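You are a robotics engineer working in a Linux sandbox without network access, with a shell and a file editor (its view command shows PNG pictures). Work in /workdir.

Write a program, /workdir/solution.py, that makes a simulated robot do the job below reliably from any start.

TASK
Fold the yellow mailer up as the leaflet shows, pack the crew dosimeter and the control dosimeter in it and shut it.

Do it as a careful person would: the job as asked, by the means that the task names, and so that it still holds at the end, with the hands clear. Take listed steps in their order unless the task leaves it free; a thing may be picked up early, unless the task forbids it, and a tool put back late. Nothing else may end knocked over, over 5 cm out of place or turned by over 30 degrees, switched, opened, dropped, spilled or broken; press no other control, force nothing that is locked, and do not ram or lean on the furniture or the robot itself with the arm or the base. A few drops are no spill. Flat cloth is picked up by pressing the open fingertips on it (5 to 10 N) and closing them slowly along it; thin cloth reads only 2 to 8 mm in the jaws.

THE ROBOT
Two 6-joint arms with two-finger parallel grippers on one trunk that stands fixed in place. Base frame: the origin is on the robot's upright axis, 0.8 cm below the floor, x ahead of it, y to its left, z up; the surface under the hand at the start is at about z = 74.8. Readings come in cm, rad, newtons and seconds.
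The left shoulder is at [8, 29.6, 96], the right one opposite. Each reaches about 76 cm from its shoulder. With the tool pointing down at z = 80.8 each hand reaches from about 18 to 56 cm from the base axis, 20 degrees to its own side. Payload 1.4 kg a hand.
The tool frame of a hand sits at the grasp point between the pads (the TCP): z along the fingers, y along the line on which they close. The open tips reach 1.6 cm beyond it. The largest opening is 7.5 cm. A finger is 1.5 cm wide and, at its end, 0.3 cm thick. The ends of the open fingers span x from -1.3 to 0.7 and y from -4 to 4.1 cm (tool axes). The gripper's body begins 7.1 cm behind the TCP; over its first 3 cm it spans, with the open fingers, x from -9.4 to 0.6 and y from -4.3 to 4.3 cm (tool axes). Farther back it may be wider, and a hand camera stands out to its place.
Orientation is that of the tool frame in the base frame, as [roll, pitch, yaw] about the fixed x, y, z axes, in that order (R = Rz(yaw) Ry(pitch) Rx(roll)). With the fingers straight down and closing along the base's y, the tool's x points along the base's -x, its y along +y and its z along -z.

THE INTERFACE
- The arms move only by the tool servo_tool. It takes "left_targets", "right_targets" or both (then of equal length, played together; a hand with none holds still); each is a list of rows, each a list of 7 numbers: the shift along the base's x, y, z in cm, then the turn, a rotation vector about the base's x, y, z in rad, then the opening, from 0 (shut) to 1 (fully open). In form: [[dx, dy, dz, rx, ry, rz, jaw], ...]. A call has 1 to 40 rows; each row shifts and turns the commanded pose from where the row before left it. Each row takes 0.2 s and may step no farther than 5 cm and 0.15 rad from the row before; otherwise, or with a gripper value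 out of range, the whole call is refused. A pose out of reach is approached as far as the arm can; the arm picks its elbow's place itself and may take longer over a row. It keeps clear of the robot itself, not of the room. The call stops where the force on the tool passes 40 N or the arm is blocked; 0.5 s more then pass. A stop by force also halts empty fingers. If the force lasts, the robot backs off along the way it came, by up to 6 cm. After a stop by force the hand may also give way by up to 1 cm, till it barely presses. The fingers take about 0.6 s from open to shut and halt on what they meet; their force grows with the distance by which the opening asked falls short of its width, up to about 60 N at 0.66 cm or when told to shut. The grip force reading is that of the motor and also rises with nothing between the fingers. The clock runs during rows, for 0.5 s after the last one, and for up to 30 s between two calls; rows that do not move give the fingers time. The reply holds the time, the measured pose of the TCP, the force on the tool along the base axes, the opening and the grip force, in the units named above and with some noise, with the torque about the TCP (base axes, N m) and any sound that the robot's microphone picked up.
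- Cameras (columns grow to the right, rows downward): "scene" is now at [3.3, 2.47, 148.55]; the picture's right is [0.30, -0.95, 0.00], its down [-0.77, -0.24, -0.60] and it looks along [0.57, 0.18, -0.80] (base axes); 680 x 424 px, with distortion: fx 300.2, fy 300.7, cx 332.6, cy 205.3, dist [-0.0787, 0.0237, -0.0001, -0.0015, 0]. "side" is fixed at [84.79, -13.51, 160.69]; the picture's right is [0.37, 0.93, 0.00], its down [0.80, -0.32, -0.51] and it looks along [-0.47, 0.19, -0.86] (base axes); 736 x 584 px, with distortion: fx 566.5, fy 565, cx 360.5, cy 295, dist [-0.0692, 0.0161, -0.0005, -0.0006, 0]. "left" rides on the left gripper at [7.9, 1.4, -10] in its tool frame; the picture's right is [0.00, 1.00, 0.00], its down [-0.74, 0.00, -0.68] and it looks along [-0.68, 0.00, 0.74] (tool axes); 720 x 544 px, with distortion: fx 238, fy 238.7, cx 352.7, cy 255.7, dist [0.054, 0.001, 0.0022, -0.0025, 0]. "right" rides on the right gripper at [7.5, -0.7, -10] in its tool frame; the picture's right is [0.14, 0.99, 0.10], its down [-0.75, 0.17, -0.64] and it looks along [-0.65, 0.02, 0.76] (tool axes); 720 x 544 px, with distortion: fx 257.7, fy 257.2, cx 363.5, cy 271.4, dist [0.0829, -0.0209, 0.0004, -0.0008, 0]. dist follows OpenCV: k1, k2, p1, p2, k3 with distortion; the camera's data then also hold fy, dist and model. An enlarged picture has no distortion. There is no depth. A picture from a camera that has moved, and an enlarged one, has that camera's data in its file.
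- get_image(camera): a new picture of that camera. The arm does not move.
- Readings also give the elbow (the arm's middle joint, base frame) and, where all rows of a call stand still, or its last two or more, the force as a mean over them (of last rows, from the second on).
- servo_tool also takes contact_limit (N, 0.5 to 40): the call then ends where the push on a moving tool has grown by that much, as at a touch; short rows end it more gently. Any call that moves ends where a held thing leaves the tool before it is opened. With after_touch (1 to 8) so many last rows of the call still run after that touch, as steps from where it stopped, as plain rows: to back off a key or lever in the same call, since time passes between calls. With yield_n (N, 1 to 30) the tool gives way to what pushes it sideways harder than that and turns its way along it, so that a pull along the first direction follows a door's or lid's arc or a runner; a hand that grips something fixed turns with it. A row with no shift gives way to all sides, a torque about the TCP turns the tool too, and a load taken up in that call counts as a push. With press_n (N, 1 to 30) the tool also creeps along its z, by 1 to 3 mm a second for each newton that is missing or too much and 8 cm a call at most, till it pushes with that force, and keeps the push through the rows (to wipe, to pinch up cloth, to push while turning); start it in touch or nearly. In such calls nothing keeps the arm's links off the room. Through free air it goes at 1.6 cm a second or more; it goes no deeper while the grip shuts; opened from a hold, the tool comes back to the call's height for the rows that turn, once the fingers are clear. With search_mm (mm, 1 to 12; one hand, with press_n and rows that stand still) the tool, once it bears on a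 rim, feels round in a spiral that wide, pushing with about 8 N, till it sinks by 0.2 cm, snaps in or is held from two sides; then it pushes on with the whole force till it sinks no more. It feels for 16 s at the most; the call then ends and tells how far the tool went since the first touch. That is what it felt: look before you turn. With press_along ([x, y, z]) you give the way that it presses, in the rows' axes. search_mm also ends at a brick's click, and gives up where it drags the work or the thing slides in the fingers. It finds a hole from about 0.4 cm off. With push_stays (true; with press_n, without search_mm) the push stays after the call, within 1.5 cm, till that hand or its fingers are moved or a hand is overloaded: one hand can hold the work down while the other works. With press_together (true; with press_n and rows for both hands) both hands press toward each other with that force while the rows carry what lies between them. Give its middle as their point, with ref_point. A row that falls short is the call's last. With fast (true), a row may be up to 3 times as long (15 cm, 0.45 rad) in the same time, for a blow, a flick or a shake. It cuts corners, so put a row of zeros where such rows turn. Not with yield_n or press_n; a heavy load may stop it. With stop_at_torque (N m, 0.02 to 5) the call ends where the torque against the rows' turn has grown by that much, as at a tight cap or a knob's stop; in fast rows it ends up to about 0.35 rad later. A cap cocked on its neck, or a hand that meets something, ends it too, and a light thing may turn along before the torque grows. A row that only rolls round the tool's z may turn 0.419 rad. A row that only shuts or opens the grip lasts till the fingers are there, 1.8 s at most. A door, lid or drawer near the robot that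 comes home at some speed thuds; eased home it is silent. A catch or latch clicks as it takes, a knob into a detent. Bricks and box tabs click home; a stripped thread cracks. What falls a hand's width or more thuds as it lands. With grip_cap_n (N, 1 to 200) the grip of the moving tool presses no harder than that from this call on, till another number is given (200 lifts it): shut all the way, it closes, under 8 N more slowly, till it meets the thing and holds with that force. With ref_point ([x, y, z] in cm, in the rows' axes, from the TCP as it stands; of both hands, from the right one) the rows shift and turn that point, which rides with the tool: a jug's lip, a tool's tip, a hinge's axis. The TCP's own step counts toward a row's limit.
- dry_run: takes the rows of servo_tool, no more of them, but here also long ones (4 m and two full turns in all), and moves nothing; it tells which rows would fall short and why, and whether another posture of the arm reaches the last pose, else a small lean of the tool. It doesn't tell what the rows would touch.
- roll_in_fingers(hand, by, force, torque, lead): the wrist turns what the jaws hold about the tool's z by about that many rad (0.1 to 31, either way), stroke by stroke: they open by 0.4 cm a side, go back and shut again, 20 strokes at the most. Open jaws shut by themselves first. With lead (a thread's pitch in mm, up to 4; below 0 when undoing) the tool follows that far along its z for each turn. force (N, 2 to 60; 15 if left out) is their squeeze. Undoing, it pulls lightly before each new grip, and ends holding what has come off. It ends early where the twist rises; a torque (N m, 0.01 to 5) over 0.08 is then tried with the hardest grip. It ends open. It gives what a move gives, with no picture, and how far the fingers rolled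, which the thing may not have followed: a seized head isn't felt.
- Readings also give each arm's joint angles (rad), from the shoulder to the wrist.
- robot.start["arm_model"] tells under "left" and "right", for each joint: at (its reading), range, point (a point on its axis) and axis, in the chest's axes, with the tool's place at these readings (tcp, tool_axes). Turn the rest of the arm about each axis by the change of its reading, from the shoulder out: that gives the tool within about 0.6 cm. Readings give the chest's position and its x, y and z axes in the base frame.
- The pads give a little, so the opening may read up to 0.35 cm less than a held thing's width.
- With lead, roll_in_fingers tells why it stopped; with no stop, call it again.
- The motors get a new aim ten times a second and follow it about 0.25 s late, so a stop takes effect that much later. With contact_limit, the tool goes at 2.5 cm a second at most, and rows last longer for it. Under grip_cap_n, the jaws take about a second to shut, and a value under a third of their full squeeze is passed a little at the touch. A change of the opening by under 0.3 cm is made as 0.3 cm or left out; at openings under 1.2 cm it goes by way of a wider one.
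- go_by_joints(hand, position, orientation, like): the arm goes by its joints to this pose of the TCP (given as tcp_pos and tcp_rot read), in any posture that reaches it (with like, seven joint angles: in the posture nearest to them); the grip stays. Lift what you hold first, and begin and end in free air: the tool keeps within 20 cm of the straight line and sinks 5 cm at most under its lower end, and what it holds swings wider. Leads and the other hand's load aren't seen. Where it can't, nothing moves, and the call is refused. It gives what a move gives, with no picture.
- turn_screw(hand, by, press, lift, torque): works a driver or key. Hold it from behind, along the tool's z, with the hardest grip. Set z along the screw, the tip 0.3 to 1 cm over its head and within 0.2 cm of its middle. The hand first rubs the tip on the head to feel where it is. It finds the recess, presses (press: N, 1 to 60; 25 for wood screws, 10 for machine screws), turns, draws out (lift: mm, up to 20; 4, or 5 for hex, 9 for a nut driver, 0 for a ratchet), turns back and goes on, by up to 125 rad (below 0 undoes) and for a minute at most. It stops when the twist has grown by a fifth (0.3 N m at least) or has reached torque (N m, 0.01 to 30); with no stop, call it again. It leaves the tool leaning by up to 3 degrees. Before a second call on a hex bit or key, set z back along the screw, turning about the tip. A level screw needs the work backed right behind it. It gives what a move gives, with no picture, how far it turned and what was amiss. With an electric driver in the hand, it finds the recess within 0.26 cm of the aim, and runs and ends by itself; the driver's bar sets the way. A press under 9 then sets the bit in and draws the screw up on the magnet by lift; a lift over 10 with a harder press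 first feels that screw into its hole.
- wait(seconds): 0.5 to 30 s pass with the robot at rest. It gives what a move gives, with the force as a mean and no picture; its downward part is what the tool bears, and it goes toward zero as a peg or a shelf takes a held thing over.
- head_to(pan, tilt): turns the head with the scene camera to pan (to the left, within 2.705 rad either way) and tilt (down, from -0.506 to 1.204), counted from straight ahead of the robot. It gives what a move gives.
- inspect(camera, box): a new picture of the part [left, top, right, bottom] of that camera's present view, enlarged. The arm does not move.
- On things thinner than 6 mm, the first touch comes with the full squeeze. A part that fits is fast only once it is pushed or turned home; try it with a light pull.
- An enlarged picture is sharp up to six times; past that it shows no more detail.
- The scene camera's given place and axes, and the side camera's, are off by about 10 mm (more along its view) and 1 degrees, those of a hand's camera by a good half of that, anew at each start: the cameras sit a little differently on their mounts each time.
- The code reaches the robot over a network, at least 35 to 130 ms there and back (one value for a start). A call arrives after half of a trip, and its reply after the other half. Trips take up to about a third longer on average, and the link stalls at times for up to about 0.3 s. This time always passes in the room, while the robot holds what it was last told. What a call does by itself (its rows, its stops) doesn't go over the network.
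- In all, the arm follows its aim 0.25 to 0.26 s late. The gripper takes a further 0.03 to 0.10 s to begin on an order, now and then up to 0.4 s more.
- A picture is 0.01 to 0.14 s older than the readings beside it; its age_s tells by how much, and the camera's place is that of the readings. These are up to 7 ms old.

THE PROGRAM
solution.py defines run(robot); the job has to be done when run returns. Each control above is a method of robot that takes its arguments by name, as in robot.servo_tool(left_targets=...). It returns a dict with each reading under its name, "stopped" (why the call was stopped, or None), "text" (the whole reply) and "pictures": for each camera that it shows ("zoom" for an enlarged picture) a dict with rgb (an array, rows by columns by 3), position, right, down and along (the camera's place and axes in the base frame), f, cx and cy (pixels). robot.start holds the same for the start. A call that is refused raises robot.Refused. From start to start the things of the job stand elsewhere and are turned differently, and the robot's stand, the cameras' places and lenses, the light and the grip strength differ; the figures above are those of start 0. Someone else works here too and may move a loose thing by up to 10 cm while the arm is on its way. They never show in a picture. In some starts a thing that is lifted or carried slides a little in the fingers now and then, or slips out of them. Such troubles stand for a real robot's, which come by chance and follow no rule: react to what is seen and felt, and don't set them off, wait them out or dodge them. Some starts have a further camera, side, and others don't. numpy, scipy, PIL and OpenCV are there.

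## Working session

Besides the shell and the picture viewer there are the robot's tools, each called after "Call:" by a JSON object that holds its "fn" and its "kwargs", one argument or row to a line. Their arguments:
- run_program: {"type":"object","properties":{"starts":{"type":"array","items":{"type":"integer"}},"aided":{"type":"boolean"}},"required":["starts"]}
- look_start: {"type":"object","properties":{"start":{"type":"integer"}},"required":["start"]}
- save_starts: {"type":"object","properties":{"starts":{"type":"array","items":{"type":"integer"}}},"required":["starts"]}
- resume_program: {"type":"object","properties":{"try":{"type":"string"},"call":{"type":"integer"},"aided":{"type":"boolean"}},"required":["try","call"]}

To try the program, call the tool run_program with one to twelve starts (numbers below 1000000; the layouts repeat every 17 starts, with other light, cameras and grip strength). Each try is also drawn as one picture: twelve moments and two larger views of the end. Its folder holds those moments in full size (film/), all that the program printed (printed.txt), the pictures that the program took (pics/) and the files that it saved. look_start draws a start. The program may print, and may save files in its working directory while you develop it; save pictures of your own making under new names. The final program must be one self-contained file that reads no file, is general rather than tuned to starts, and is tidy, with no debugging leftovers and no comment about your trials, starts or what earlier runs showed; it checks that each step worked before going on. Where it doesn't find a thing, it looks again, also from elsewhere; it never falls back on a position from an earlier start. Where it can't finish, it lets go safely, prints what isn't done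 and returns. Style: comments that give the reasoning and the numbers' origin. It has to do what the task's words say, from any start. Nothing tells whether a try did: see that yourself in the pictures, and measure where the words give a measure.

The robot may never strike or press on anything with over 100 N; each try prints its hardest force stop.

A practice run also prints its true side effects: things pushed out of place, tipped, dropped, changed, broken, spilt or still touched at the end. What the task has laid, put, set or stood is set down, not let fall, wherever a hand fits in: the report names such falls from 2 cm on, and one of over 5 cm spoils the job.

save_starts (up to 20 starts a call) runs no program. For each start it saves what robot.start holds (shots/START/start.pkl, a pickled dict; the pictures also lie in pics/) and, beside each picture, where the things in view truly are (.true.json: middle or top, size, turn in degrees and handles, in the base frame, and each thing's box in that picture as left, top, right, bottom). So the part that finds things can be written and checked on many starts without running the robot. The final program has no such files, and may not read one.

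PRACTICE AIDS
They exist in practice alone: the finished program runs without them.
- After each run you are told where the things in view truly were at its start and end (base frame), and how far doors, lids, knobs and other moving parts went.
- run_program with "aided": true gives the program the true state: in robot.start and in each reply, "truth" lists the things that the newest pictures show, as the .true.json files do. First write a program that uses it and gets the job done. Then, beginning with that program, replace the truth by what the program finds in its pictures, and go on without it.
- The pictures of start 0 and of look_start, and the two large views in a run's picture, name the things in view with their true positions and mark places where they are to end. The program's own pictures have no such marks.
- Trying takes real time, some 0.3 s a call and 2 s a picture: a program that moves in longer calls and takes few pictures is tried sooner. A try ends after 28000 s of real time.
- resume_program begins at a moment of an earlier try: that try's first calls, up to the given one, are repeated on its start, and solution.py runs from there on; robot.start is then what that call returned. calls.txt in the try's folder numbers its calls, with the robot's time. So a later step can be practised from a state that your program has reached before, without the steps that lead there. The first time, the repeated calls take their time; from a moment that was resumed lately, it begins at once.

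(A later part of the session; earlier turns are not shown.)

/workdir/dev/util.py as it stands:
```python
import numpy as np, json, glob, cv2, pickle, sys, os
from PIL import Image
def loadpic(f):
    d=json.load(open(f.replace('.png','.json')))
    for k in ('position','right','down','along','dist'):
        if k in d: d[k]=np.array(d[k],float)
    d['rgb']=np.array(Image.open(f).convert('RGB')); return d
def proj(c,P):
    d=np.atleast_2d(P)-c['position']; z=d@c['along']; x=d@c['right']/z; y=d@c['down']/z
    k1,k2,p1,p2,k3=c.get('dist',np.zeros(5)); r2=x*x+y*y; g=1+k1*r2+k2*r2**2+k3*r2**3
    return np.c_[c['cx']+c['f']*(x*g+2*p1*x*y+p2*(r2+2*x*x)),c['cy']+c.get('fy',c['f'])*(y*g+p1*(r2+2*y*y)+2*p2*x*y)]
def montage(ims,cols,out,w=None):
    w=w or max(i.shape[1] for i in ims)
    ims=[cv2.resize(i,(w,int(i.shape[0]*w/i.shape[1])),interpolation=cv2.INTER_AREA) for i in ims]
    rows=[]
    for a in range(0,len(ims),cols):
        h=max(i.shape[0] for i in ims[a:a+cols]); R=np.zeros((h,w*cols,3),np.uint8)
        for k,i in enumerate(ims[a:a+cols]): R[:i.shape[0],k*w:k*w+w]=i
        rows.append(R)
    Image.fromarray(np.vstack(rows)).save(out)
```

Call:
{"fn": "run_program", "kwargs": {
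  "starts": [2,3,7],
  "aided": true
}}

```text
start 2: the program ran to its end; ended at 70 s after 52 calls; force stops 0; side effects: none; picture: runs/050_start2/film.png
truly, at the start (base frame, cm): yellow mailer middle [41.5, 1.8, 74.5], turned -86.0 degrees; crew dosimeter middle [55.3, 28.2, 75.4], turned -135.0 degrees; yellow mailer inside top [42.0, 1.9, 74.6], turned -86.0 degrees; control dosimeter middle [35.5, -31.3, 75.4], turned 84.0 degrees; yellow mailer right front ear middle [33.3, -9.5, 74.5], turned to -0.0 degrees (shut 90.0, open 0.0); yellow mailer right wall top middle [42.4, -11.8, 74.5], turned to 0.0 degrees (shut 90.0, open 0.0); yellow mailer right outer wall middle [42.2, -9.0, 74.5], turned to 0.0 degrees (shut 90.0, open 0.0); yellow mailer right inner wall middle [42.6, -14.6, 74.5], turned to 0.0 degrees (shut 90.0, open 0.0); yellow mailer front wall middle [32.5, 1.3, 74.5], turned to 0.0 degrees (shut 90.0, open 0.0); yellow mailer right back ear middle [51.1, -8.4, 74.5], turned to 0.0 degrees (shut 90.0, open 0.0); yellow mailer left front ear middle [32.0, 12.0, 74.5], turned to -0.0 degrees (shut 90.0, open 0.0); yellow mailer back wall middle [50.6, 2.4, 74.5], turned to -0.0 degrees (shut 90.0, open 0.0); yellow mailer left outer wall middle [40.8, 12.6, 74.5], turned to 0.0 degrees (shut 90.0, open 0.0); yellow mailer left wall top middle [40.7, 15.5, 74.5], turned to 0.0 degrees (shut 90.0, open 0.0); yellow mailer right lid wing middle [60.4, -6.3, 74.5], turned to 0.0 degrees (shut 90.0, open 0.0); yellow mailer left back ear middle [49.7, 13.2, 74.5], turned to 0.0 degrees (shut 90.0, open 0.0)
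truly, at the end (base frame, cm): yellow mailer middle [41.5, 1.8, 74.5], turned -86.0 degrees; crew dosimeter middle [55.3, 28.2, 75.4], turned -135.0 degrees; yellow mailer inside top [42.0, 1.9, 74.6], turned -86.0 degrees; control dosimeter middle [35.5, -31.3, 75.4], turned 84.0 degrees; yellow mailer back wall middle [50.6, 2.4, 74.5], turned to -0.0 degrees (shut 90.0, open 0.0); yellow mailer left outer wall middle [40.8, 12.6, 74.5], turned to 0.0 degrees (shut 90.0, open 0.0); yellow mailer left back ear middle [49.7, 13.2, 74.5], turned to 0.0 degrees (shut 90.0, open 0.0); yellow mailer left wall top middle [40.7, 15.5, 74.5], turned to 0.0 degrees (shut 90.0, open 0.0); yellow mailer left inner wall middle [40.5, 18.2, 74.5], turned to 0.0 degrees (shut 90.0, open 0.0); yellow mailer front wall middle [32.5, 1.3, 74.5], turned to 0.0 degrees (shut 90.0, open 0.0); yellow mailer left front ear middle [32.0, 12.0, 74.5], turned to -0.0 degrees (shut 90.0, open 0.0); yellow mailer lid middle [59.5, 3.0, 74.5], turned to -0.0 degrees (shut 90.0, open 0.0); yellow mailer right outer wall middle [42.2, -9.0, 74.5], turned to 0.0 degrees (shut 90.0, open 0.0); yellow mailer left lid wing middle [59.2, 12.3, 74.5], turned to 0.0 degrees (shut 90.0, open 0.0); yellow mailer right back ear middle [51.1, -8.4, 74.5], turned to 0.0 degrees (shut 90.0, open 0.0); yellow mailer right wall top middle [42.4, -11.8, 74.5], turned to 0.0 degrees (shut 90.0, open 0.0)
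truly, parts that move: yellow mailer right front ear turns from 90 (shut) to 0 (open) degrees: -0 at the start, -0 to -0 on the way, -0 at the end; yellow mailer right wall top turns from 90 (shut) to 0 (open) degrees: 0 at the start, 0 to 0 on the way, 0 at the end; yellow mailer right outer wall turns from 90 (shut) to 0 (open) degrees: 0 at the start, 0 to 0 on the way, 0 at the end; yellow mailer right inner wall turns from 90 (shut) to 0 (open) degrees: 0 at the start, 0 to 0 on the way, 0 at the end; yellow mailer front wall turns from 90 (shut) to 0 (open) degrees: 0 at the start, 0 to 0 on the way, 0 at the end; yellow mailer right back ear turns from 90 (shut) to 0 (open) degrees: 0 at the start, 0 to 0 on the way, 0 at the end; yellow mailer left front ear turns from 90 (shut) to 0 (open) degrees: -0 at the start, -0 to -0 on the way, -0 at the end; yellow mailer back wall turns from 90 (shut) to 0 (open) degrees: -0 at the start, -0 to -0 on the way, -0 at the end
IK! pose left 8 9 -1 None
HALT pose ['left hand out of reach, approached as far as the arm can: row 9 (row 9: joint 4 at its end (1 is at the shoulder); short by 0.3 cm and 0.035 rad)']

start 3: the program ran to its end; ended at 179 s after 137 calls; force stops 0; side effects: none; picture: runs/050_start3/film.png
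truly, at the start (base frame, cm): yellow mailer middle [50.0, 9.0, 74.8], turned 88.0 degrees; crew dosimeter middle [52.1, 33.3, 75.6], turned -22.0 degrees; yellow mailer inside top [49.6, 9.0, 74.9], turned 88.0 degrees; control dosimeter middle [45.7, -19.1, 75.6], turned 24.0 degrees; yellow mailer right lid wing middle [33.9, 19.7, 74.8], turned to 0.0 degrees (shut 90.0, open 0.0); yellow mailer right back ear middle [42.4, 20.7, 74.8], turned to 0.0 degrees (shut 90.0, open 0.0); yellow mailer right inner wall middle [50.6, 25.9, 74.8], turned to 0.0 degrees (shut 90.0, open 0.0); yellow mailer right wall top middle [50.5, 23.3, 74.8], turned to 0.0 degrees (shut 90.0, open 0.0); yellow mailer right outer wall middle [50.4, 20.6, 74.8], turned to -0.0 degrees (shut 90.0, open 0.0); yellow mailer tuck flap middle [26.0, 9.9, 74.8], turned to -0.0 degrees (shut 90.0, open 0.0)
truly, at the end (base frame, cm): yellow mailer middle [50.0, 9.0, 74.8], turned 88.0 degrees; crew dosimeter middle [52.1, 33.3, 75.6], turned -22.0 degrees; yellow mailer inside top [49.6, 9.0, 74.9], turned 88.0 degrees; control dosimeter middle [45.7, -19.1, 75.6], turned 24.0 degrees; yellow mailer left back ear middle [41.6, -2.1, 74.8], turned to 0.0 degrees (shut 90.0, open 0.0); yellow mailer back wall middle [41.8, 9.3, 74.8], turned to -0.0 degrees (shut 90.0, open 0.0); yellow mailer left lid wing middle [33.2, -0.5, 74.8], turned to 0.0 degrees (shut 90.0, open 0.0); yellow mailer lid middle [33.8, 9.6, 74.8], turned to -0.0 degrees (shut 90.0, open 0.0); yellow mailer left outer wall middle [49.6, -2.6, 74.8], turned to -0.0 degrees (shut 90.0, open 0.0); yellow mailer left wall top middle [49.5, -5.2, 74.8], turned to 0.0 degrees (shut 90.0, open 0.0); yellow mailer left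 inner wall middle [49.4, -7.9, 74.8], turned to 0.0 degrees (shut 90.0, open 0.0); yellow mailer tuck flap middle [26.0, 9.9, 74.8], turned to -0.0 degrees (shut 90.0, open 0.0); yellow mailer left front ear middle [57.7, -2.7, 74.8], turned to -0.0 degrees (shut 90.0, open 0.0); yellow mailer right back ear middle [42.4, 20.7, 74.8], turned to 0.0 degrees (shut 90.0, open 0.0); yellow mailer right lid wing middle [33.9, 19.7, 74.8], turned to 0.0 degrees (shut 90.0, open 0.0); yellow mailer front wall middle [58.2, 8.7, 74.8], turned to 0.0 degrees (shut 90.0, open 0.0)
truly, parts that move: yellow mailer right lid wing turns from 90 (shut) to 0 (open) degrees: 0 at the start, 0 to 0 on the way, 0 at the end; yellow mailer right back ear turns from 90 (shut) to 0 (open) degrees: 0 at the start, 0 to 0 on the way, 0 at the end; yellow mailer right inner wall turns from 90 (shut) to 0 (open) degrees: 0 at the start, 0 to 0 on the way, 0 at the end; yellow mailer right wall top turns from 90 (shut) to 0 (open) degrees: 0 at the start, 0 to 0 on the way, 0 at the end; yellow mailer right outer wall turns from 90 (shut) to 0 (open) degrees: -0 at the start, -0 to -0 on the way, -0 at the end; yellow mailer tuck flap turns from 90 (shut) to 0 (open) degrees: -0 at the start, -0 to -0 on the way, -0 at the end; yellow mailer lid turns from 90 (shut) to 0 (open) degrees: -0 at the start, -0 to -0 on the way, -0 at the end; yellow mailer back wall turns from 90 (shut) to 0 (open) degrees: -0 at the start, -0 to -0 on the way, -0 at the end
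IK! pose right 5 7 -1 None
HALT pose ['right hand out of reach, approached as far as the arm can: row 6 (row 6: joint 4 at its end (1 is at the shoulder); short by 0.5 cm and 0.035 rad)']

start 7: the program ran to its end; ended at 73 s after 52 calls; force stops 0; side effects: none; picture: runs/050_start7/film.png
truly, at the start (base frame, cm): yellow mailer middle [40.1, -6.8, 74.1], turned -136.0 degrees; crew dosimeter middle [52.9, 24.5, 74.9], turned -6.0 degrees; yellow mailer inside top [40.4, -7.1, 74.2], turned -136.0 degrees; control dosimeter middle [25.9, -36.6, 74.9], turned -35.0 degrees; yellow mailer right back ear middle [37.7, -20.8, 74.1], turned to 0.0 degrees (shut 90.0, open 0.0); yellow mailer right wall top middle [29.9, -16.6, 74.1], turned to 0.0 degrees (shut 90.0, open 0.0); yellow mailer right outer wall middle [31.8, -14.7, 74.1], turned to 0.0 degrees (shut 90.0, open 0.0); yellow mailer right inner wall middle [28.0, -18.4, 74.1], turned to 0.0 degrees (shut 90.0, open 0.0); yellow mailer right lid wing middle [44.8, -26.1, 74.1], turned to 0.0 degrees (shut 90.0, open 0.0); yellow mailer right front ear middle [26.0, -8.7, 74.1], turned to -0.0 degrees (shut 90.0, open 0.0); yellow mailer back wall middle [46.0, -12.9, 74.1], turned to -0.0 degrees (shut 90.0, open 0.0); yellow mailer lid middle [51.8, -19.0, 74.1], turned to 0.0 degrees (shut 90.0, open 0.0); yellow mailer front wall middle [34.2, -0.7, 74.1], turned to 0.0 degrees (shut 90.0, open 0.0); yellow mailer tuck flap middle [57.5, -24.8, 74.1], turned to -0.0 degrees (shut 90.0, open 0.0); yellow mailer left back ear middle [54.1, -4.9, 74.1], turned to 0.0 degrees (shut 90.0, open 0.0); yellow mailer left outer wall middle [48.3, 1.1, 74.1], turned to 0.0 degrees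 (shut 90.0, open 0.0)
truly, at the end (base frame, cm): yellow mailer middle [40.1, -6.8, 74.1], turned -136.0 degrees; crew dosimeter middle [52.9, 24.5, 74.9], turned -6.0 degrees; yellow mailer inside top [40.4, -7.1, 74.2], turned -136.0 degrees; control dosimeter middle [25.9, -36.6, 74.9], turned -35.0 degrees; yellow mailer left outer wall middle [48.3, 1.1, 74.1], turned to 0.0 degrees (shut 90.0, open 0.0); yellow mailer front wall middle [34.2, -0.7, 74.1], turned to 0.0 degrees (shut 90.0, open 0.0); yellow mailer back wall middle [46.0, -12.9, 74.1], turned to -0.0 degrees (shut 90.0, open 0.0); yellow mailer left wall top middle [50.2, 3.0, 74.1], turned to 0.0 degrees (shut 90.0, open 0.0); yellow mailer left front ear middle [42.5, 7.2, 74.1], turned to -0.0 degrees (shut 90.0, open 0.0); yellow mailer left back ear middle [54.1, -4.9, 74.1], turned to 0.0 degrees (shut 90.0, open 0.0); yellow mailer left inner wall middle [52.1, 4.8, 74.1], turned to 0.0 degrees (shut 90.0, open 0.0); yellow mailer right outer wall middle [31.8, -14.7, 74.1], turned to 0.0 degrees (shut 90.0, open 0.0); yellow mailer right front ear middle [26.0, -8.7, 74.1], turned to -0.0 degrees (shut 90.0, open 0.0); yellow mailer right back ear middle [37.7, -20.8, 74.1], turned to 0.0 degrees (shut 90.0, open 0.0); yellow mailer lid middle [51.8, -19.0, 74.1], turned to 0.0 degrees (shut 90.0, open 0.0); yellow mailer right wall top middle [29.9, -16.6, 74.1], turned to 0.0 degrees (shut 90.0, open 0.0)
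truly, parts that move: yellow mailer right back ear turns from 90 (shut) to 0 (open) degrees: 0 at the start, 0 to 0 on the way, 0 at the end; yellow mailer right wall top turns from 90 (shut) to 0 (open) degrees: 0 at the start, 0 to 0 on the way, 0 at the end; yellow mailer right outer wall turns from 90 (shut) to 0 (open) degrees: 0 at the start, 0 to 0 on the way, 0 at the end; yellow mailer right inner wall turns from 90 (shut) to 0 (open) degrees: 0 at the start, 0 to 0 on the way, 0 at the end; yellow mailer right lid wing turns from 90 (shut) to 0 (open) degrees: 0 at the start, 0 to 0 on the way, 0 at the end; yellow mailer right front ear turns from 90 (shut) to 0 (open) degrees: -0 at the start, -0 to -0 on the way, -0 at the end; yellow mailer back wall turns from 90 (shut) to 0 (open) degrees: -0 at the start, -0 to -0 on the way, -0 at the end; yellow mailer lid turns from 90 (shut) to 0 (open) degrees: 0 at the start, 0 to 0 on the way, 0 at the end
IK! pose left 9 14 -1 None
HALT pose ["left hand out of reach, approached as far as the arm can: row 10 (row 10: the arm can't take that pose from this posture; short by 0.4 cm and 0.052 rad)"]
```

```bash
cd /workdir/dev; cat > geo.py <<'E'
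import numpy as np, cv2
from scipy.spatial.transform import Rotation as Rot
from scipy.optimize import least_squares
X,Y,Z=np.eye(3)
def unit(v):
    v=np.asarray(v,float); return v/np.linalg.norm(v)
def rot(axis,deg): return Rot.from_rotvec(unit(axis)*np.radians(deg)).as_matrix()
def sind(a): return np.sin(np.radians(a))
def cosd(a): return np.cos(np.radians(a))
E
cat > /tmp/f.py <<'E'
import sys; sys.path.insert(0,'/workdir/dev')
from util import *
from geo import *
np.set_printoptions(precision=2,suppress=True,linewidth=200)
def truthbox(T):
    m=T['yellow mailer']; L,W=m['size'][:2]; ax=[]
    o=np.array(m['centre']); M=rot(Z,m['yaw'])
    loc={n:M.T@(np.array(t['pivot'])-o) for n,t in T.items() if 'pivot' in t}
    def pv(n,H):
        s=-1 if 'left' in n else 1
        for k,v in {'front wall':(0,-W/2),'back wall':(0,W/2),'tuck':(0,1.5*W+H-.2),'outer':(s*L/2,0),'wall top':(s*(L/2+H),0),'inner':(s*(L/2+H+.52),0)}.items():
            if k in n: return v
        if n=='lid': return (0,W/2+H)
    ns=[n for n in loc if pv(n,5)]
    f=lambda x:np.r_[np.ravel([(rot(Z,x[2])@[*pv(n,x[3]),0])[:2]+x[:2]-T[n]['pivot'][:2] for n in ns]),x[:2]-o[:2],(x[2]-m['yaw'])*.1]
    x=least_squares(f,[*o[:2],m['yaw'],5]).x
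    return L,W,x[3],np.array([x[0],x[1],o[2]]),x[2]
def yellowness(rgb):
    f=cv2.GaussianBlur(rgb.astype('f4'),(0,0),.8); r,g,b=f[...,0],f[...,1],f[...,2]
    return (np.minimum(r,g)-b)/(np.minimum(r,g)+12)
def outline(L,W,H):
    R=L/2+2*H+.42; top=1.5*W+H-.2+.89*H
    segs=[((L/2+.6,-W/2),(L/2+H-.3,-W/2)),((R,-1.5),(R,1.5)),((L/2+H-.3,W/2),(L/2+.6,W/2)),((2,-W/2-H),(L/2-.5,-W/2-H)),((L/2-4,top),(0,top)),((L/2+H+1.5,-W/2+.31),(R-.3,-W/2+.53)),((R-.3,W/2-.53),(L/2+H+1.5,W/2-.31))]
    segs=segs[1:2]+segs[3:]
    segs+=[((-b[0],b[1]),(-a[0],a[1])) for a,b in segs]
    P=[];N=[]
    for a,b in np.array(segs):
        n=int(np.linalg.norm(b-a)/.25); d=unit(b-a)
        for t in np.linspace(0,1,n): P.append([*(a+(b-a)*t),0]); N.append([d[1],-d[0],0])
    return np.array(P),np.array(N)
def moved(c,x):
    R=Rot.from_rotvec(x[3:]).as_matrix(); return dict(c,position=c['position']+x[:3],**{k:R@c[k] for k in('right','down','along')})
def search(y,uv,n,k):
    t=np.arange(-k,k+.1,.5); q=(uv[:,None]+n[:,None]*t[:,None]).astype('f4')
    v=cv2.remap(y,q[...,0],q[...,1],1,borderMode=cv2.BORDER_REPLICATE); g=v[:,:-4]-v[:,4:]; i=g.argmax(1); r=np.arange(len(i))
    w=np.clip(g-.6*g.max(1)[:,None],0,9)*(abs(np.arange(g.shape[1])-i[:,None])<6)
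    return (w*t[2:-2]).sum(1)/(w.sum(1)+1e-9),g[r,i]
def fitcam(c,P,N,ks,x=None):
    y=yellowness(c['rgb']); x=np.zeros(6) if x is None else x; h,w=y.shape
    for k in ks:
        cc=moved(c,x); uv=proj(cc,P); n=proj(cc,P+.01*np.cross(Z,N))-uv; n=n[:,::-1]*[-1,1]; n/=np.linalg.norm(n,axis=1)[:,None]
        d,g=search(y,uv,n,k); D=P-cc['position']
        ok=(g>.12)&(uv>4).all(1)&(uv<[w-4,h-4]).all(1)&(D@cc['along']>.45*np.linalg.norm(D,axis=1)); tg=uv+d[:,None]*n
        r=least_squares(lambda x:np.r_[((proj(moved(c,x),P[ok])-tg[ok])*n[ok]).sum(1),x[:3]/2,x[3:]/.08],x,loss='cauchy',f_scale=max(.5,k/5)); x=r.x
    return x,np.median(abs(r.fun)),(abs(r.fun)<1).sum()
if __name__=='__main__':
  ims=[]
  for s in (0,1,2,3,7,12):
    d=f'/workdir/runs/015_start{s}/'
    c=loadpic(d+'pics/004_zoom.png'); T=json.load(open(d+'truth.json')); L,W,H,o,yaw=truthbox(T); M=rot(Z,yaw)
    P,N=outline(L,W,H); x,e,n=fitcam(c,o+P@M.T,N@M.T,(30,20,12,6,3)); print(s,L,W,round(H,2),x[:3],np.degrees(x[3:]),e,n)
    print('   ',*[f"{n} {(M.T@(np.array(t['pivot'])-o))[:2]} {(M.T@(np.array(t['centre'])-o))[:2]}" for n,t in T.items() if n in('right lid wing','left lid wing','right back ear','tuck flap')])
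    k=24; gx,gy=np.meshgrid(np.arange(0,22,1/k),np.arange(31,-1,-1/k)); uv=proj(moved(c,x),o+np.c_[gx.ravel(),gy.ravel(),0*gx.ravel()]@M.T).astype('f4')
    im=cv2.remap(c['rgb'],uv[:,0].reshape(gx.shape),uv[:,1].reshape(gx.shape),cv2.INTER_CUBIC)
    y=yellowness(im); th=(np.percentile(y,10)+np.percentile(y,90))/2
    ct=max(cv2.findContours((y>th).astype('u1'),cv2.RETR_EXTERNAL,1)[0],key=cv2.contourArea); ap=cv2.approxPolyDP(ct,2.5,True)[:,0]
    v=np.c_[ap[:,0]/k,31-ap[:,1]/k]
    print('    wing',*[(q-[L/2-.8,W/2+H])[::-1] for q in v if q[1]>W/2+H and q[0]>1]); print('    ear',*[(q-[L/2-.22,W/2]) for q in v if 0<q[1]<W/2+H and q[0]>1])
    cv2.polylines(im,[ap],True,(255,0,0)); ims.append(im)
  montage(ims[:3],3,'/tmp/a.png')
E
python3 /tmp/f.py
```

```text
0 18.8 11.8 4.93 [ 1.2   0.02 -0.22] [-0.49 -0.31 -0.08] 0.07275999258017679 168
    left lid wing [-8.57 16.52] [-10.48  16.87] tuck flap [-0.03 22.42] [-0.03 24.61] right back ear [9.17 8.45] [11.8   8.21]
    wing [0.12 0.11] [0.75 1.36] [1.58 2.19] [2.67 2.94] [5.21 4.15] [9.46 4.11] [11.    0.23] [11.21  0.03] [11.46 -0.02] [11.79 -0.43] [13.96 -0.39] [14.54 -0.52] [15.42 -1.18] [15.75 -1.77] [15.96 -2.68]
    ear [10.49 -3.9 ] [10.7  -3.53] [10.7  -1.94] [10.49 -1.57] [10.45 -0.65] [ 5.4  -0.28] [5.11 0.1 ] [5.49 0.68] [5.53 2.93] [5.4  3.27] [2.95 4.56] [0.24 4.72]
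1 15.8 11.9 5.48 [-10.25   8.09  -5.7 ] [-6.09 -7.16 -2.17] 0.5421045678327056 83
    left lid wing [-7.09 17.16] [-9.17 17.51] tuck flap [ 0.01 23.11] [-0.   25.58] right lid wing [ 7.1  17.21] [ 9.1  17.58] right back ear [7.68 8.72] [10.22  8.55]
    wing [0.24 4.19] [0.95 5.19] [1.99 6.15] [2.49 6.27] [10.82  3.07] [11.28  2.65] [12.15  2.57] [15.99  1.07] [16.2   0.61]
    ear [ 9.07 -0.83] [ 8.49 -0.33] [ 7.94 -0.16] [8.28 0.22] [8.36 0.97] [7.32 3.72] [5.78 4.67] [3.07 4.88] [2.4  5.26]
2 16.4 12.9 5.17 [-0.51  0.11  0.35] [0.55 0.61 1.05] 0.11959855392669184 166
    right back ear [7.91 9.07] [10.81  8.89] right lid wing [ 7.37 17.93] [ 9.3 18.3]
    wing [0.13 0.23] [0.72 1.39] [1.59 2.27] [3.05 3.18] [5.09 4.14] [5.68 4.31] [10.47  4.23] [12.22  0.02] [12.51 -0.07] [12.88 -0.52] [14.47 -0.48] [15.8  -0.65] [16.51 -1.02] [17.05 -1.73] [17.26 -2.65]
    ear [10.89 -4.28] [11.1  -3.83] [11.1  -1.87] [10.89 -1.45] [10.85 -0.53] [ 5.6 -0.2] [5.4  0.09] [5.9  0.55] [5.98 0.84] [5.85 3.51] [2.98 4.88] [0.19 5.01]
3 18.2 11.4 4.89 [ 2.21 -3.    0.36] [0.29 0.64 0.74] 0.18027114897042598 176
    right lid wing [ 8.31 16.2 ] [10.1  16.46] right back ear [8.9  8.21] [11.41  8.  ] tuck flap [ 0.  21.8] [ 0.02 24.  ]
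    wing [0.03 0.24] [0.62 1.33] [1.28 1.99] [2.91 3.08] [4.7  3.95] [9.07 3.91] [10.7  -0.09] [10.99 -0.17] [11.28 -0.59] [13.41 -0.59] [14.07 -0.76] [15.32 -1.84] [15.57 -2.8 ]
    ear [10.37 -4.62] [10.58 -3.66] [10.58 -2.03] [10.29 -0.66] [ 5.2  -0.24] [5.04 0.22] [5.29 0.55] [5.29 2.8 ] [5.08 3.22] [2.7  4.47] [0.08 4.63]
7 18.0 12.2 4.84 [-1.25 -0.75  0.44] [ 1.22 -1.47 -0.06] 0.1283999826244809 174
    right back ear [8.83 8.6 ] [11.45  8.44] right lid wing [ 8.18 16.86] [10.01 17.18] tuck flap [-0.   22.93] [-0.04 25.05]
    wing [0.1  0.09] [0.31 0.26] [0.31 0.76] [0.56 1.22] [1.35 2.05] [2.73 2.93] [5.1  4.01] [9.81 3.93] [10.52  2.59] [11.52  0.05] [11.81 -0.03] [12.14 -0.45] [14.27 -0.49] [14.98 -0.7 ] [15.73 -1.32] [16.06 -1.87] [16.27 -2.74]
    ear [10.26 -4.43] [10.47 -3.43] [10.43 -1.85] [10.18 -0.56] [ 5.26 -0.18] [5.14 0.07] [5.68 0.73] [5.68 2.9 ] [5.43 3.28] [2.97 4.48] [0.26 4.65]
12 17.4 10.6 4.73 [-0.53  0.56 -0.09] [-1.23  0.59  0.06] 0.07112845299095844 166
    tuck flap [-0.01 20.41] [ 0.   22.52] left lid wing [-7.87 15.23] [-9.63 15.45] right lid wing [ 7.88 15.23] [ 9.61 15.45]
    wing [0.18 0.18] [0.8  1.48] [1.39 2.02] [4.35 3.81] [4.72 3.93] [8.39 3.89] [10.01  0.02] [10.26 -0.02] [10.68 -0.48] [13.18 -0.57] [13.93 -1.07] [14.39 -1.73] [14.6  -2.57]
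    ear [10.06 -3.8 ] [10.27 -3.22] [10.27 -1.84] [10.1  -1.55] [10.02 -0.59] [ 5.23 -0.22] [4.69 0.2 ] [4.98 0.78] [4.94 3.03] [2.77 4.37] [0.19 4.58]
```

View /tmp/a.png

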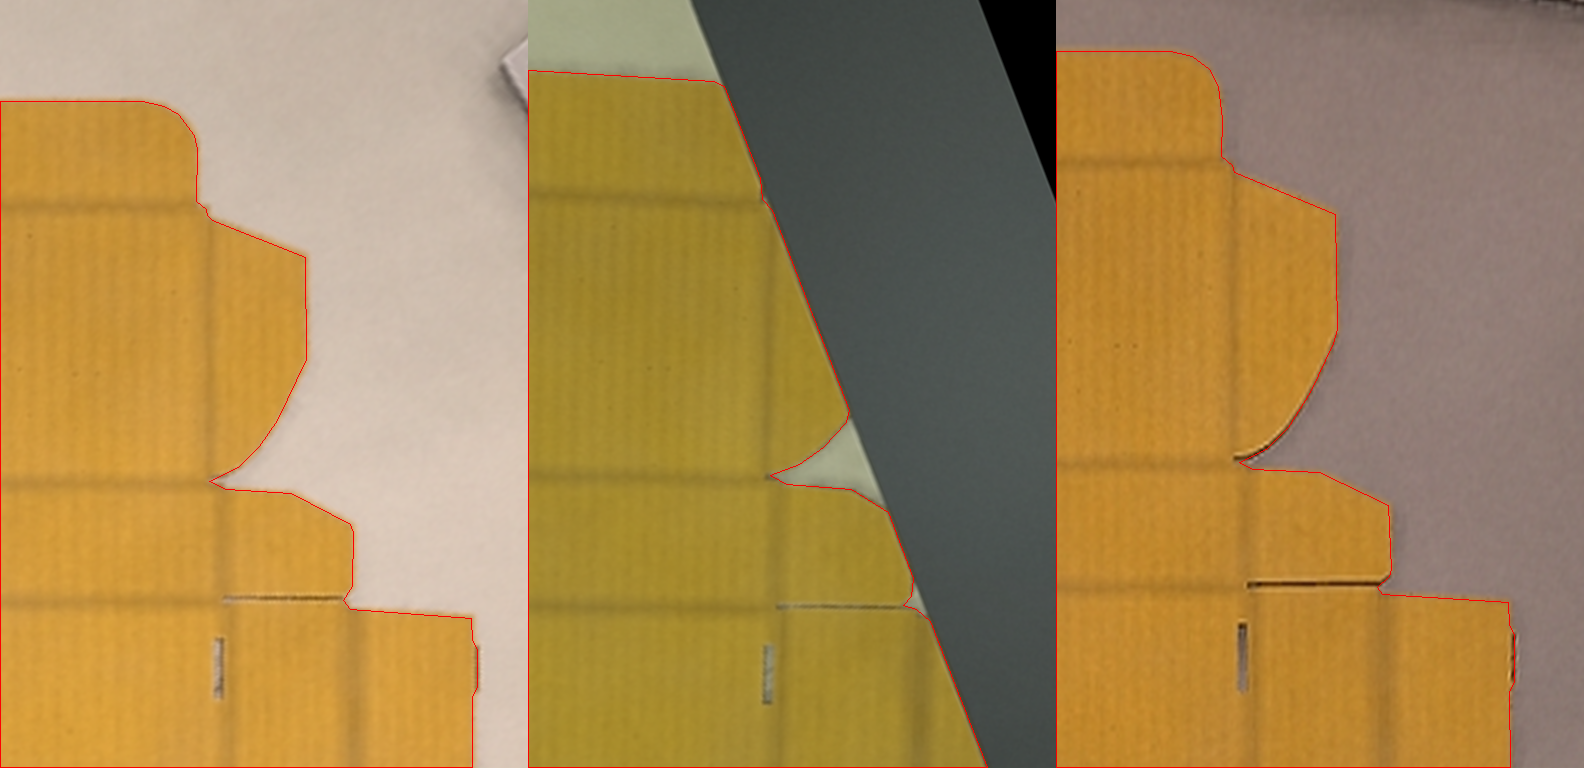

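```bash
cd /workdir/dev; cat > model.py <<'E'
def blank(L, W, H):
    """name: (parent, point on the hinge, outward direction, outline), all in the flat blank."""
    def both(half):
        return half + [(-x, y) for x, y in half[::-1]]
    a, b, c = L / 2, W / 2, L / 2 - 0.82
    lid, tuck = b + H, b + H + W - 0.2
    end, wing, ear = tuck + H - 0.55, H - 0.85, 0.46 * W
    corner = [(a - 3.47 + 2.2 * cosd(t), end - 2.2 + 2.2 * sind(t)) for t in (0, 22, 45, 68, 90)]
    notch = [(1.1 * sind(t), -lid + 1.1 * cosd(t)) for t in (18, 54, 90)]
    P = {'floor': (None, (0, 0), (0, 1), both([(a, -b), (a, b)])),
         'front': ('floor', (0, -b), (0, -1), both(notch + [(a - .22, -lid), (a - .22, -b)])),
         'back': ('floor', (0, b), (0, 1), both([(a - .22, b), (a - .22, lid)])),
         'lid': ('back', (0, lid), (0, 1), both([(c, lid), (c, tuck)])),
         'tuck': ('lid', (0, tuck), (0, 1), both([(a - 1.27, tuck)] + corner))}
    ears = [(0, .25), (ear - .4, .25), (ear, .65), (ear, .65 * H), (.55 * ear, H - .35), (0, H - .2)]
    wings = [(0, .15), (.325, .06 * W), (.53, .125 * W), (.735, .235 * W), (1, .44 * W), (1, W - 2.3), (0, W - .65)]
    for s in (1, -1):
        def add(name, parent, x0, outline):
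            P[name, s] = (parent, (s * x0, 0), (s, 0), [(s * (x0 + x), y) for x, y in outline][::s])
        add('front ear', 'front', a - .22, [(x, -b - y) for x, y in ears[::-1]])
        add('back ear', 'back', a - .22, [(x, b + y) for x, y in ears])
        add('wing', 'lid', c, [(x * wing, lid + y) for x, y in wings])
        add('outer', 'floor', a, [(0, -b), (H, -b), (H, b), (0, b)])
        add('top', ('outer', s), a + H, [(0, .2 - b), (.52, .2 - b), (.52, b - .2), (0, b - .2)])
        add('inner', ('top', s), a + H + .52, [(0, .25 - b), (H - .1, .58 - b), (H - .1, b - .58), (0, b - .25)])
    return P
def folded(L, W, H, angles):
    """name: (corners, normal)"""
    frames, out = {None: (np.eye(3), np.zeros(3))}, {}
    for name, (parent, hinge, way, outline) in blank(L, W, H).items():
        R0, t0 = frames[parent]
        R, p = rot((way[1], -way[0], 0), angles.get(name, 0)), np.array([*hinge, 0.])
        frames[name] = R0 @ R, t0 + R0 @ (p - R @ p)
        out[name] = np.array(outline) @ frames[name][0][:, :2].T + frames[name][1], frames[name][0][:, 2]
    return out
E
cat > /tmp/g.py <<'E'
exec(open('/tmp/f.py').read().split("if __name__")[0]); exec(open('/workdir/dev/model.py').read())
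def outline(L,W,H):
    F=folded(L,W,H,{}); P=[];N=[]
    for n,(c,_) in F.items():
        for a,b in zip(c,np.roll(c,-1,0)):
            k=int(np.ceil(np.linalg.norm(b-a)/.4)); d=unit(b-a)
            for t in (np.arange(k)+.5)/k:
                p=a+(b-a)*t; nn=np.cross(d,Z); q=p+.5*nn
                if all(cv2.pointPolygonTest(c2[:,:2].astype('f4'),(q[0],q[1]),True)<-.1 for c2,_ in F.values()): P.append(p);N.append(nn)
    return np.array(P),np.array(N)
for s in (2,3,7):
    d=f'/workdir/runs/050_start{s}/'; T=json.load(open(d+'truth.json')); L,W,H,o,yaw=truthbox(T); M=rot(Z,yaw)
    P,N=outline(L,W,H); P=o+P@M.T; N=N@M.T
    D=pickle.load(open(d+'shots.pkl','rb')); fs=[f for f in sorted(glob.glob(d+'pics/*.png')) if ('left' in f or 'right' in f) and '/000' not in f]; ims=[]
    for k,f in zip(D,fs):
        c=loadpic(f); best=None
        for x0 in [np.zeros(6)]+[np.r_[0,0,0,.07*sg*c[a]] for a in('right','down') for sg in(1,-1)]:
            r=fitcam(c,P,N,(25,20,14,10,6,3),x0)
            if best is None or r[2]>best[2]: best=r
            if best[1]<.25 and best[2]>200: break
        x,e,n=best; k['x']=x; k['e']=e; k['n']=n; h=k['h']
        p=np.array(k['last'][h+'_tcp_pos']); R=Rot.from_euler('xyz',k['last'][h+'_tcp_rot']).as_matrix(); tip=p+1.6*R[:,2]
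        dt=c['position']+x[:3]+Rot.from_rotvec(x[3:]).apply(tip-c['position'])-tip
        if s==3: print(h[0],k['tag'],'cam',x[:3],'rot(tool)',np.degrees(R.T@x[3:]).round(1),'tip',dt,round(e,2),n)
        im=c['rgb'].copy()
        for u in proj(moved(c,x),P):
            if abs(u).max()<2000: cv2.circle(im,(int(u[0]),int(u[1])),1,(255,0,0))
        ims.append(im)
    pickle.dump(D,open(d+'fit.pkl','wb'))
    if s==3: montage(ims[:12],4,'/tmp/a.png',420)
E
python3 /tmp/g.py
```

```text
l free cam [-0.34 -0.58 -0.12] rot(tool) [ 1.7 -1.3 -1.2] tip [-0.17 -0.56  0.26] 0.24 299
l free cam [-0.24  0.43 -1.17] rot(tool) [ 1.8 -0.2 -1.1] tip [-0.38  0.27 -1.12] 0.18 223
l free cam [-0.22 -0.3  -0.55] rot(tool) [ 1.9  0.8 -1.2] tip [-0.36 -0.51 -0.62] 0.21 305
l free cam [-0.46  0.13 -1.09] rot(tool) [ 2.   0.  -1.5] tip [-0.55 -0.04 -1.09] 0.24 354
l free cam [-0.08 -0.36 -0.01] rot(tool) [ 2.   0.6 -1.1] tip [-0.14 -0.61  0.09] 0.25 266
l free cam [-0.4  -0.15 -0.58] rot(tool) [ 2.2 -0.7 -1.5] tip [-0.23 -0.38 -0.4 ] 0.23 275
l free cam [-0.31 -0.64 -0.11] rot(tool) [ 2. -1. -1.] tip [-0.22 -0.66  0.27] 0.18 277
l free cam [-0.17 -0.63  0.2 ] rot(tool) [ 1.9  0.4 -1.2] tip [-0.23 -0.79  0.3 ] 0.2 251
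l free cam [-0.02 -0.25  0.21] rot(tool) [ 2.2 -0.3 -1. ] tip [ 0.12 -0.37  0.47] 0.32 245
l free cam [-0.54 -0.   -0.47] rot(tool) [ 1.6 -1.  -1.3] tip [-0.46 -0.09 -0.16] 0.22 216
l free cam [-0.47  0.32 -1.22] rot(tool) [ 1.9 -0.6 -1.4] tip [-0.53  0.07 -1.1 ] 0.24 239
l free cam [-0.07 -0.33  0.42] rot(tool) [ 1.8  0.9 -1.1] tip [-0.16 -0.56  0.5 ] 0.35 229
l free cam [-0.67 -0.29 -0.58] rot(tool) [ 1.  -2.1 -1.1] tip [-0.35 -0.35 -0.1 ] 0.16 285
l free cam [-0.1  -0.29 -0.13] rot(tool) [ 1.4  0.9 -1.3] tip [-0.19 -0.45 -0.23] 0.3 246
l free cam [-0.64  0.56 -1.13] rot(tool) [ 1.8 -1.  -1.6] tip [-0.61  0.28 -0.94] 0.25 291
l free cam [-0.69  0.1  -1.11] rot(tool) [ 1.  -1.3 -1.2] tip [-0.71  0.01 -0.75] 0.19 201
l free cam [-0.52 -0.13 -1.05] rot(tool) [ 1.5 -0.9 -1.1] tip [-0.58 -0.28 -0.8 ] 0.16 223
l free cam [-0.76  0.61 -1.29] rot(tool) [ 1.5 -1.4 -1.5] tip [-0.71  0.31 -1.02] 0.23 277
l free cam [-0.27 -0.08 -0.58] rot(tool) [ 2.1  0.2 -1. ] tip [-0.42 -0.3  -0.48] 0.22 224
l free cam [ 0.03 -0.22 -0.62] rot(tool) [ 1.6  1.  -1.2] tip [-0.05 -0.39 -0.81] 0.31 242
l free cam [-0.66  0.19 -1.35] rot(tool) [-0.1 -2.1 -1.4] tip [-0.51 -0.13 -0.85] 0.27 307
l free cam [ 0.11 -0.48  0.34] rot(tool) [ 2.3 -0.7 -0.7] tip [ 0.33 -0.5   0.71] 0.21 277
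l back cam [-0.03 -0.08 -0.55] rot(tool) [ 2.1  0.8 -1.6] tip [-0.16 -0.28 -0.6 ] 0.28 261
l back cam [-0.08 -0.26 -0.53] rot(tool) [ 2.   0.7 -1.3] tip [-0.21 -0.47 -0.57] 0.27 268
l back cam [ 0.   -0.07 -0.55] rot(tool) [ 2.   0.7 -1.6] tip [-0.11 -0.26 -0.59] 0.28 262
l back cam [-0.09 -0.22 -0.55] rot(tool) [ 2.   0.8 -1.3] tip [-0.24 -0.43 -0.6 ] 0.27 270
l back cam [-0.1  -0.24 -0.53] rot(tool) [ 2.   0.8 -1.3] tip [-0.23 -0.46 -0.57] 0.28 269
l back cam [-0.11 -0.23 -0.55] rot(tool) [ 2.   0.8 -1.3] tip [-0.25 -0.45 -0.6 ] 0.28 270
l low cam [-0.07 -0.2  -0.45] rot(tool) [ 2.   0.8 -1.3] tip [-0.21 -0.42 -0.5 ] 0.44 178
l back cam [-0.11 -0.19  0.01] rot(tool) [ 2.2 -0.4 -1.1] tip [ 0.02 -0.35  0.26] 0.25 240
l back cam [-0.13 -0.32 -0.01] rot(tool) [ 2.2 -0.3 -0.9] tip [-0.03 -0.5   0.26] 0.25 235
l back cam [-0.1  -0.17  0.02] rot(tool) [ 2.2 -0.4 -1.2] tip [ 0.04 -0.32  0.27] 0.26 239
l back cam [-0.14 -0.33 -0.01] rot(tool) [ 2.2 -0.3 -0.9] tip [-0.04 -0.52  0.26] 0.24 231
l back cam [-0.16 -0.31  0.01] rot(tool) [ 2.2 -0.2 -1. ] tip [-0.07 -0.5   0.27] 0.27 234
l back cam [-0.16 -0.31 -0.03] rot(tool) [ 2.2 -0.3 -0.9] tip [-0.06 -0.5   0.23] 0.26 227
l low cam [-0.11 -0.28  0.1 ] rot(tool) [ 2.1 -0.2 -0.9] tip [-0.03 -0.45  0.34] 0.25 177
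r free cam [-0.3   0.67 -0.85] rot(tool) [ 0.3  1.4 -0. ] tip [-0.17  0.43 -1.09] 0.13 228
r free cam [ 0.61  1.01 -0.7 ] rot(tool) [1.6 0.5 0.4] tip [ 0.68  0.61 -0.77] 0.21 271
r free cam [0.72 0.63 0.36] rot(tool) [1.6 0.7 0.7] tip [ 0.77  0.4  -0.05] 0.28 244
r free cam [ 0.01  0.55 -0.65] rot(tool) [ 0.7  1.5 -0. ] tip [ 0.12  0.29 -0.95] 0.18 189
r free cam [-0.67  0.66  0.23] rot(tool) [0.3 1.  1.4] tip [-0.47  0.62 -0.08] 0.21 257
r free cam [-0.17  0.64 -0.  ] rot(tool) [0.6 1.5 0.5] tip [ 0.01  0.58 -0.38] 0.16 235
r free cam [-0.75  1.13 -0.43] rot(tool) [0.1 1.2 0.4] tip [-0.62  1.   -0.69] 0.22 277
r free cam [ 0.8   0.66 -0.45] rot(tool) [1.5 0.8 0.2] tip [ 0.82  0.3  -0.64] 0.22 241
r free cam [ 1.16  0.5  -0.08] rot(tool) [ 2.2 -0.3  0.7] tip [ 1.11  0.16 -0.54] 0.24 220
r free cam [-0.1   1.19  0.12] rot(tool) [1.4 1.  1. ] tip [ 0.03  0.89 -0.25] 0.13 228
r free cam [ 0.04  1.28 -0.43] rot(tool) [0.7 1.7 1.1] tip [ 0.11  0.8  -0.64] 0.37 139
r free cam [ 0.8   0.46 -0.75] rot(tool) [2.  0.1 0.9] tip [ 0.9  -0.04 -0.94] 0.27 167
r free cam [ 1.15  0.49 -0.61] rot(tool) [2.1 0.  0.1] tip [ 1.1   0.06 -0.72] 0.27 264
r free cam [-0.08  1.04 -0.68] rot(tool) [ 0.9  1.3 -0.1] tip [-0.01  0.74 -0.87] 0.12 179
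r free cam [ 0.24  0.91 -0.64] rot(tool) [1.2 1.1 0.2] tip [ 0.32  0.56 -0.8 ] 0.22 210
r free cam [ 1.02  0.99 -0.02] rot(tool) [1.5 0.2 1.2] tip [ 0.91  0.68 -0.39] 0.21 250
r free cam [-0.2   0.98  0.09] rot(tool) [0.9 0.9 1.1] tip [ 0.    0.81 -0.22] 0.14 270
r free cam [ 1.    0.6  -0.29] rot(tool) [2.  0.1 0.9] tip [ 1.03  0.17 -0.62] 0.23 219
r free cam [ 1.31  0.3  -0.54] rot(tool) [ 2.1 -0.4  0.5] tip [ 1.17 -0.18 -0.66] 0.26 220
r free cam [ 0.32  0.71 -0.06] rot(tool) [1.5 1.  0.8] tip [ 0.46  0.42 -0.44] 0.16 190
r free cam [ 0.68  0.72 -0.61] rot(tool) [1.8 0.7 0.4] tip [ 0.75  0.3  -0.77] 0.24 250
r free cam [ 0.8   0.65 -0.05] rot(tool) [1.6 0.7 0.3] tip [ 0.79  0.34 -0.32] 0.28 232
```

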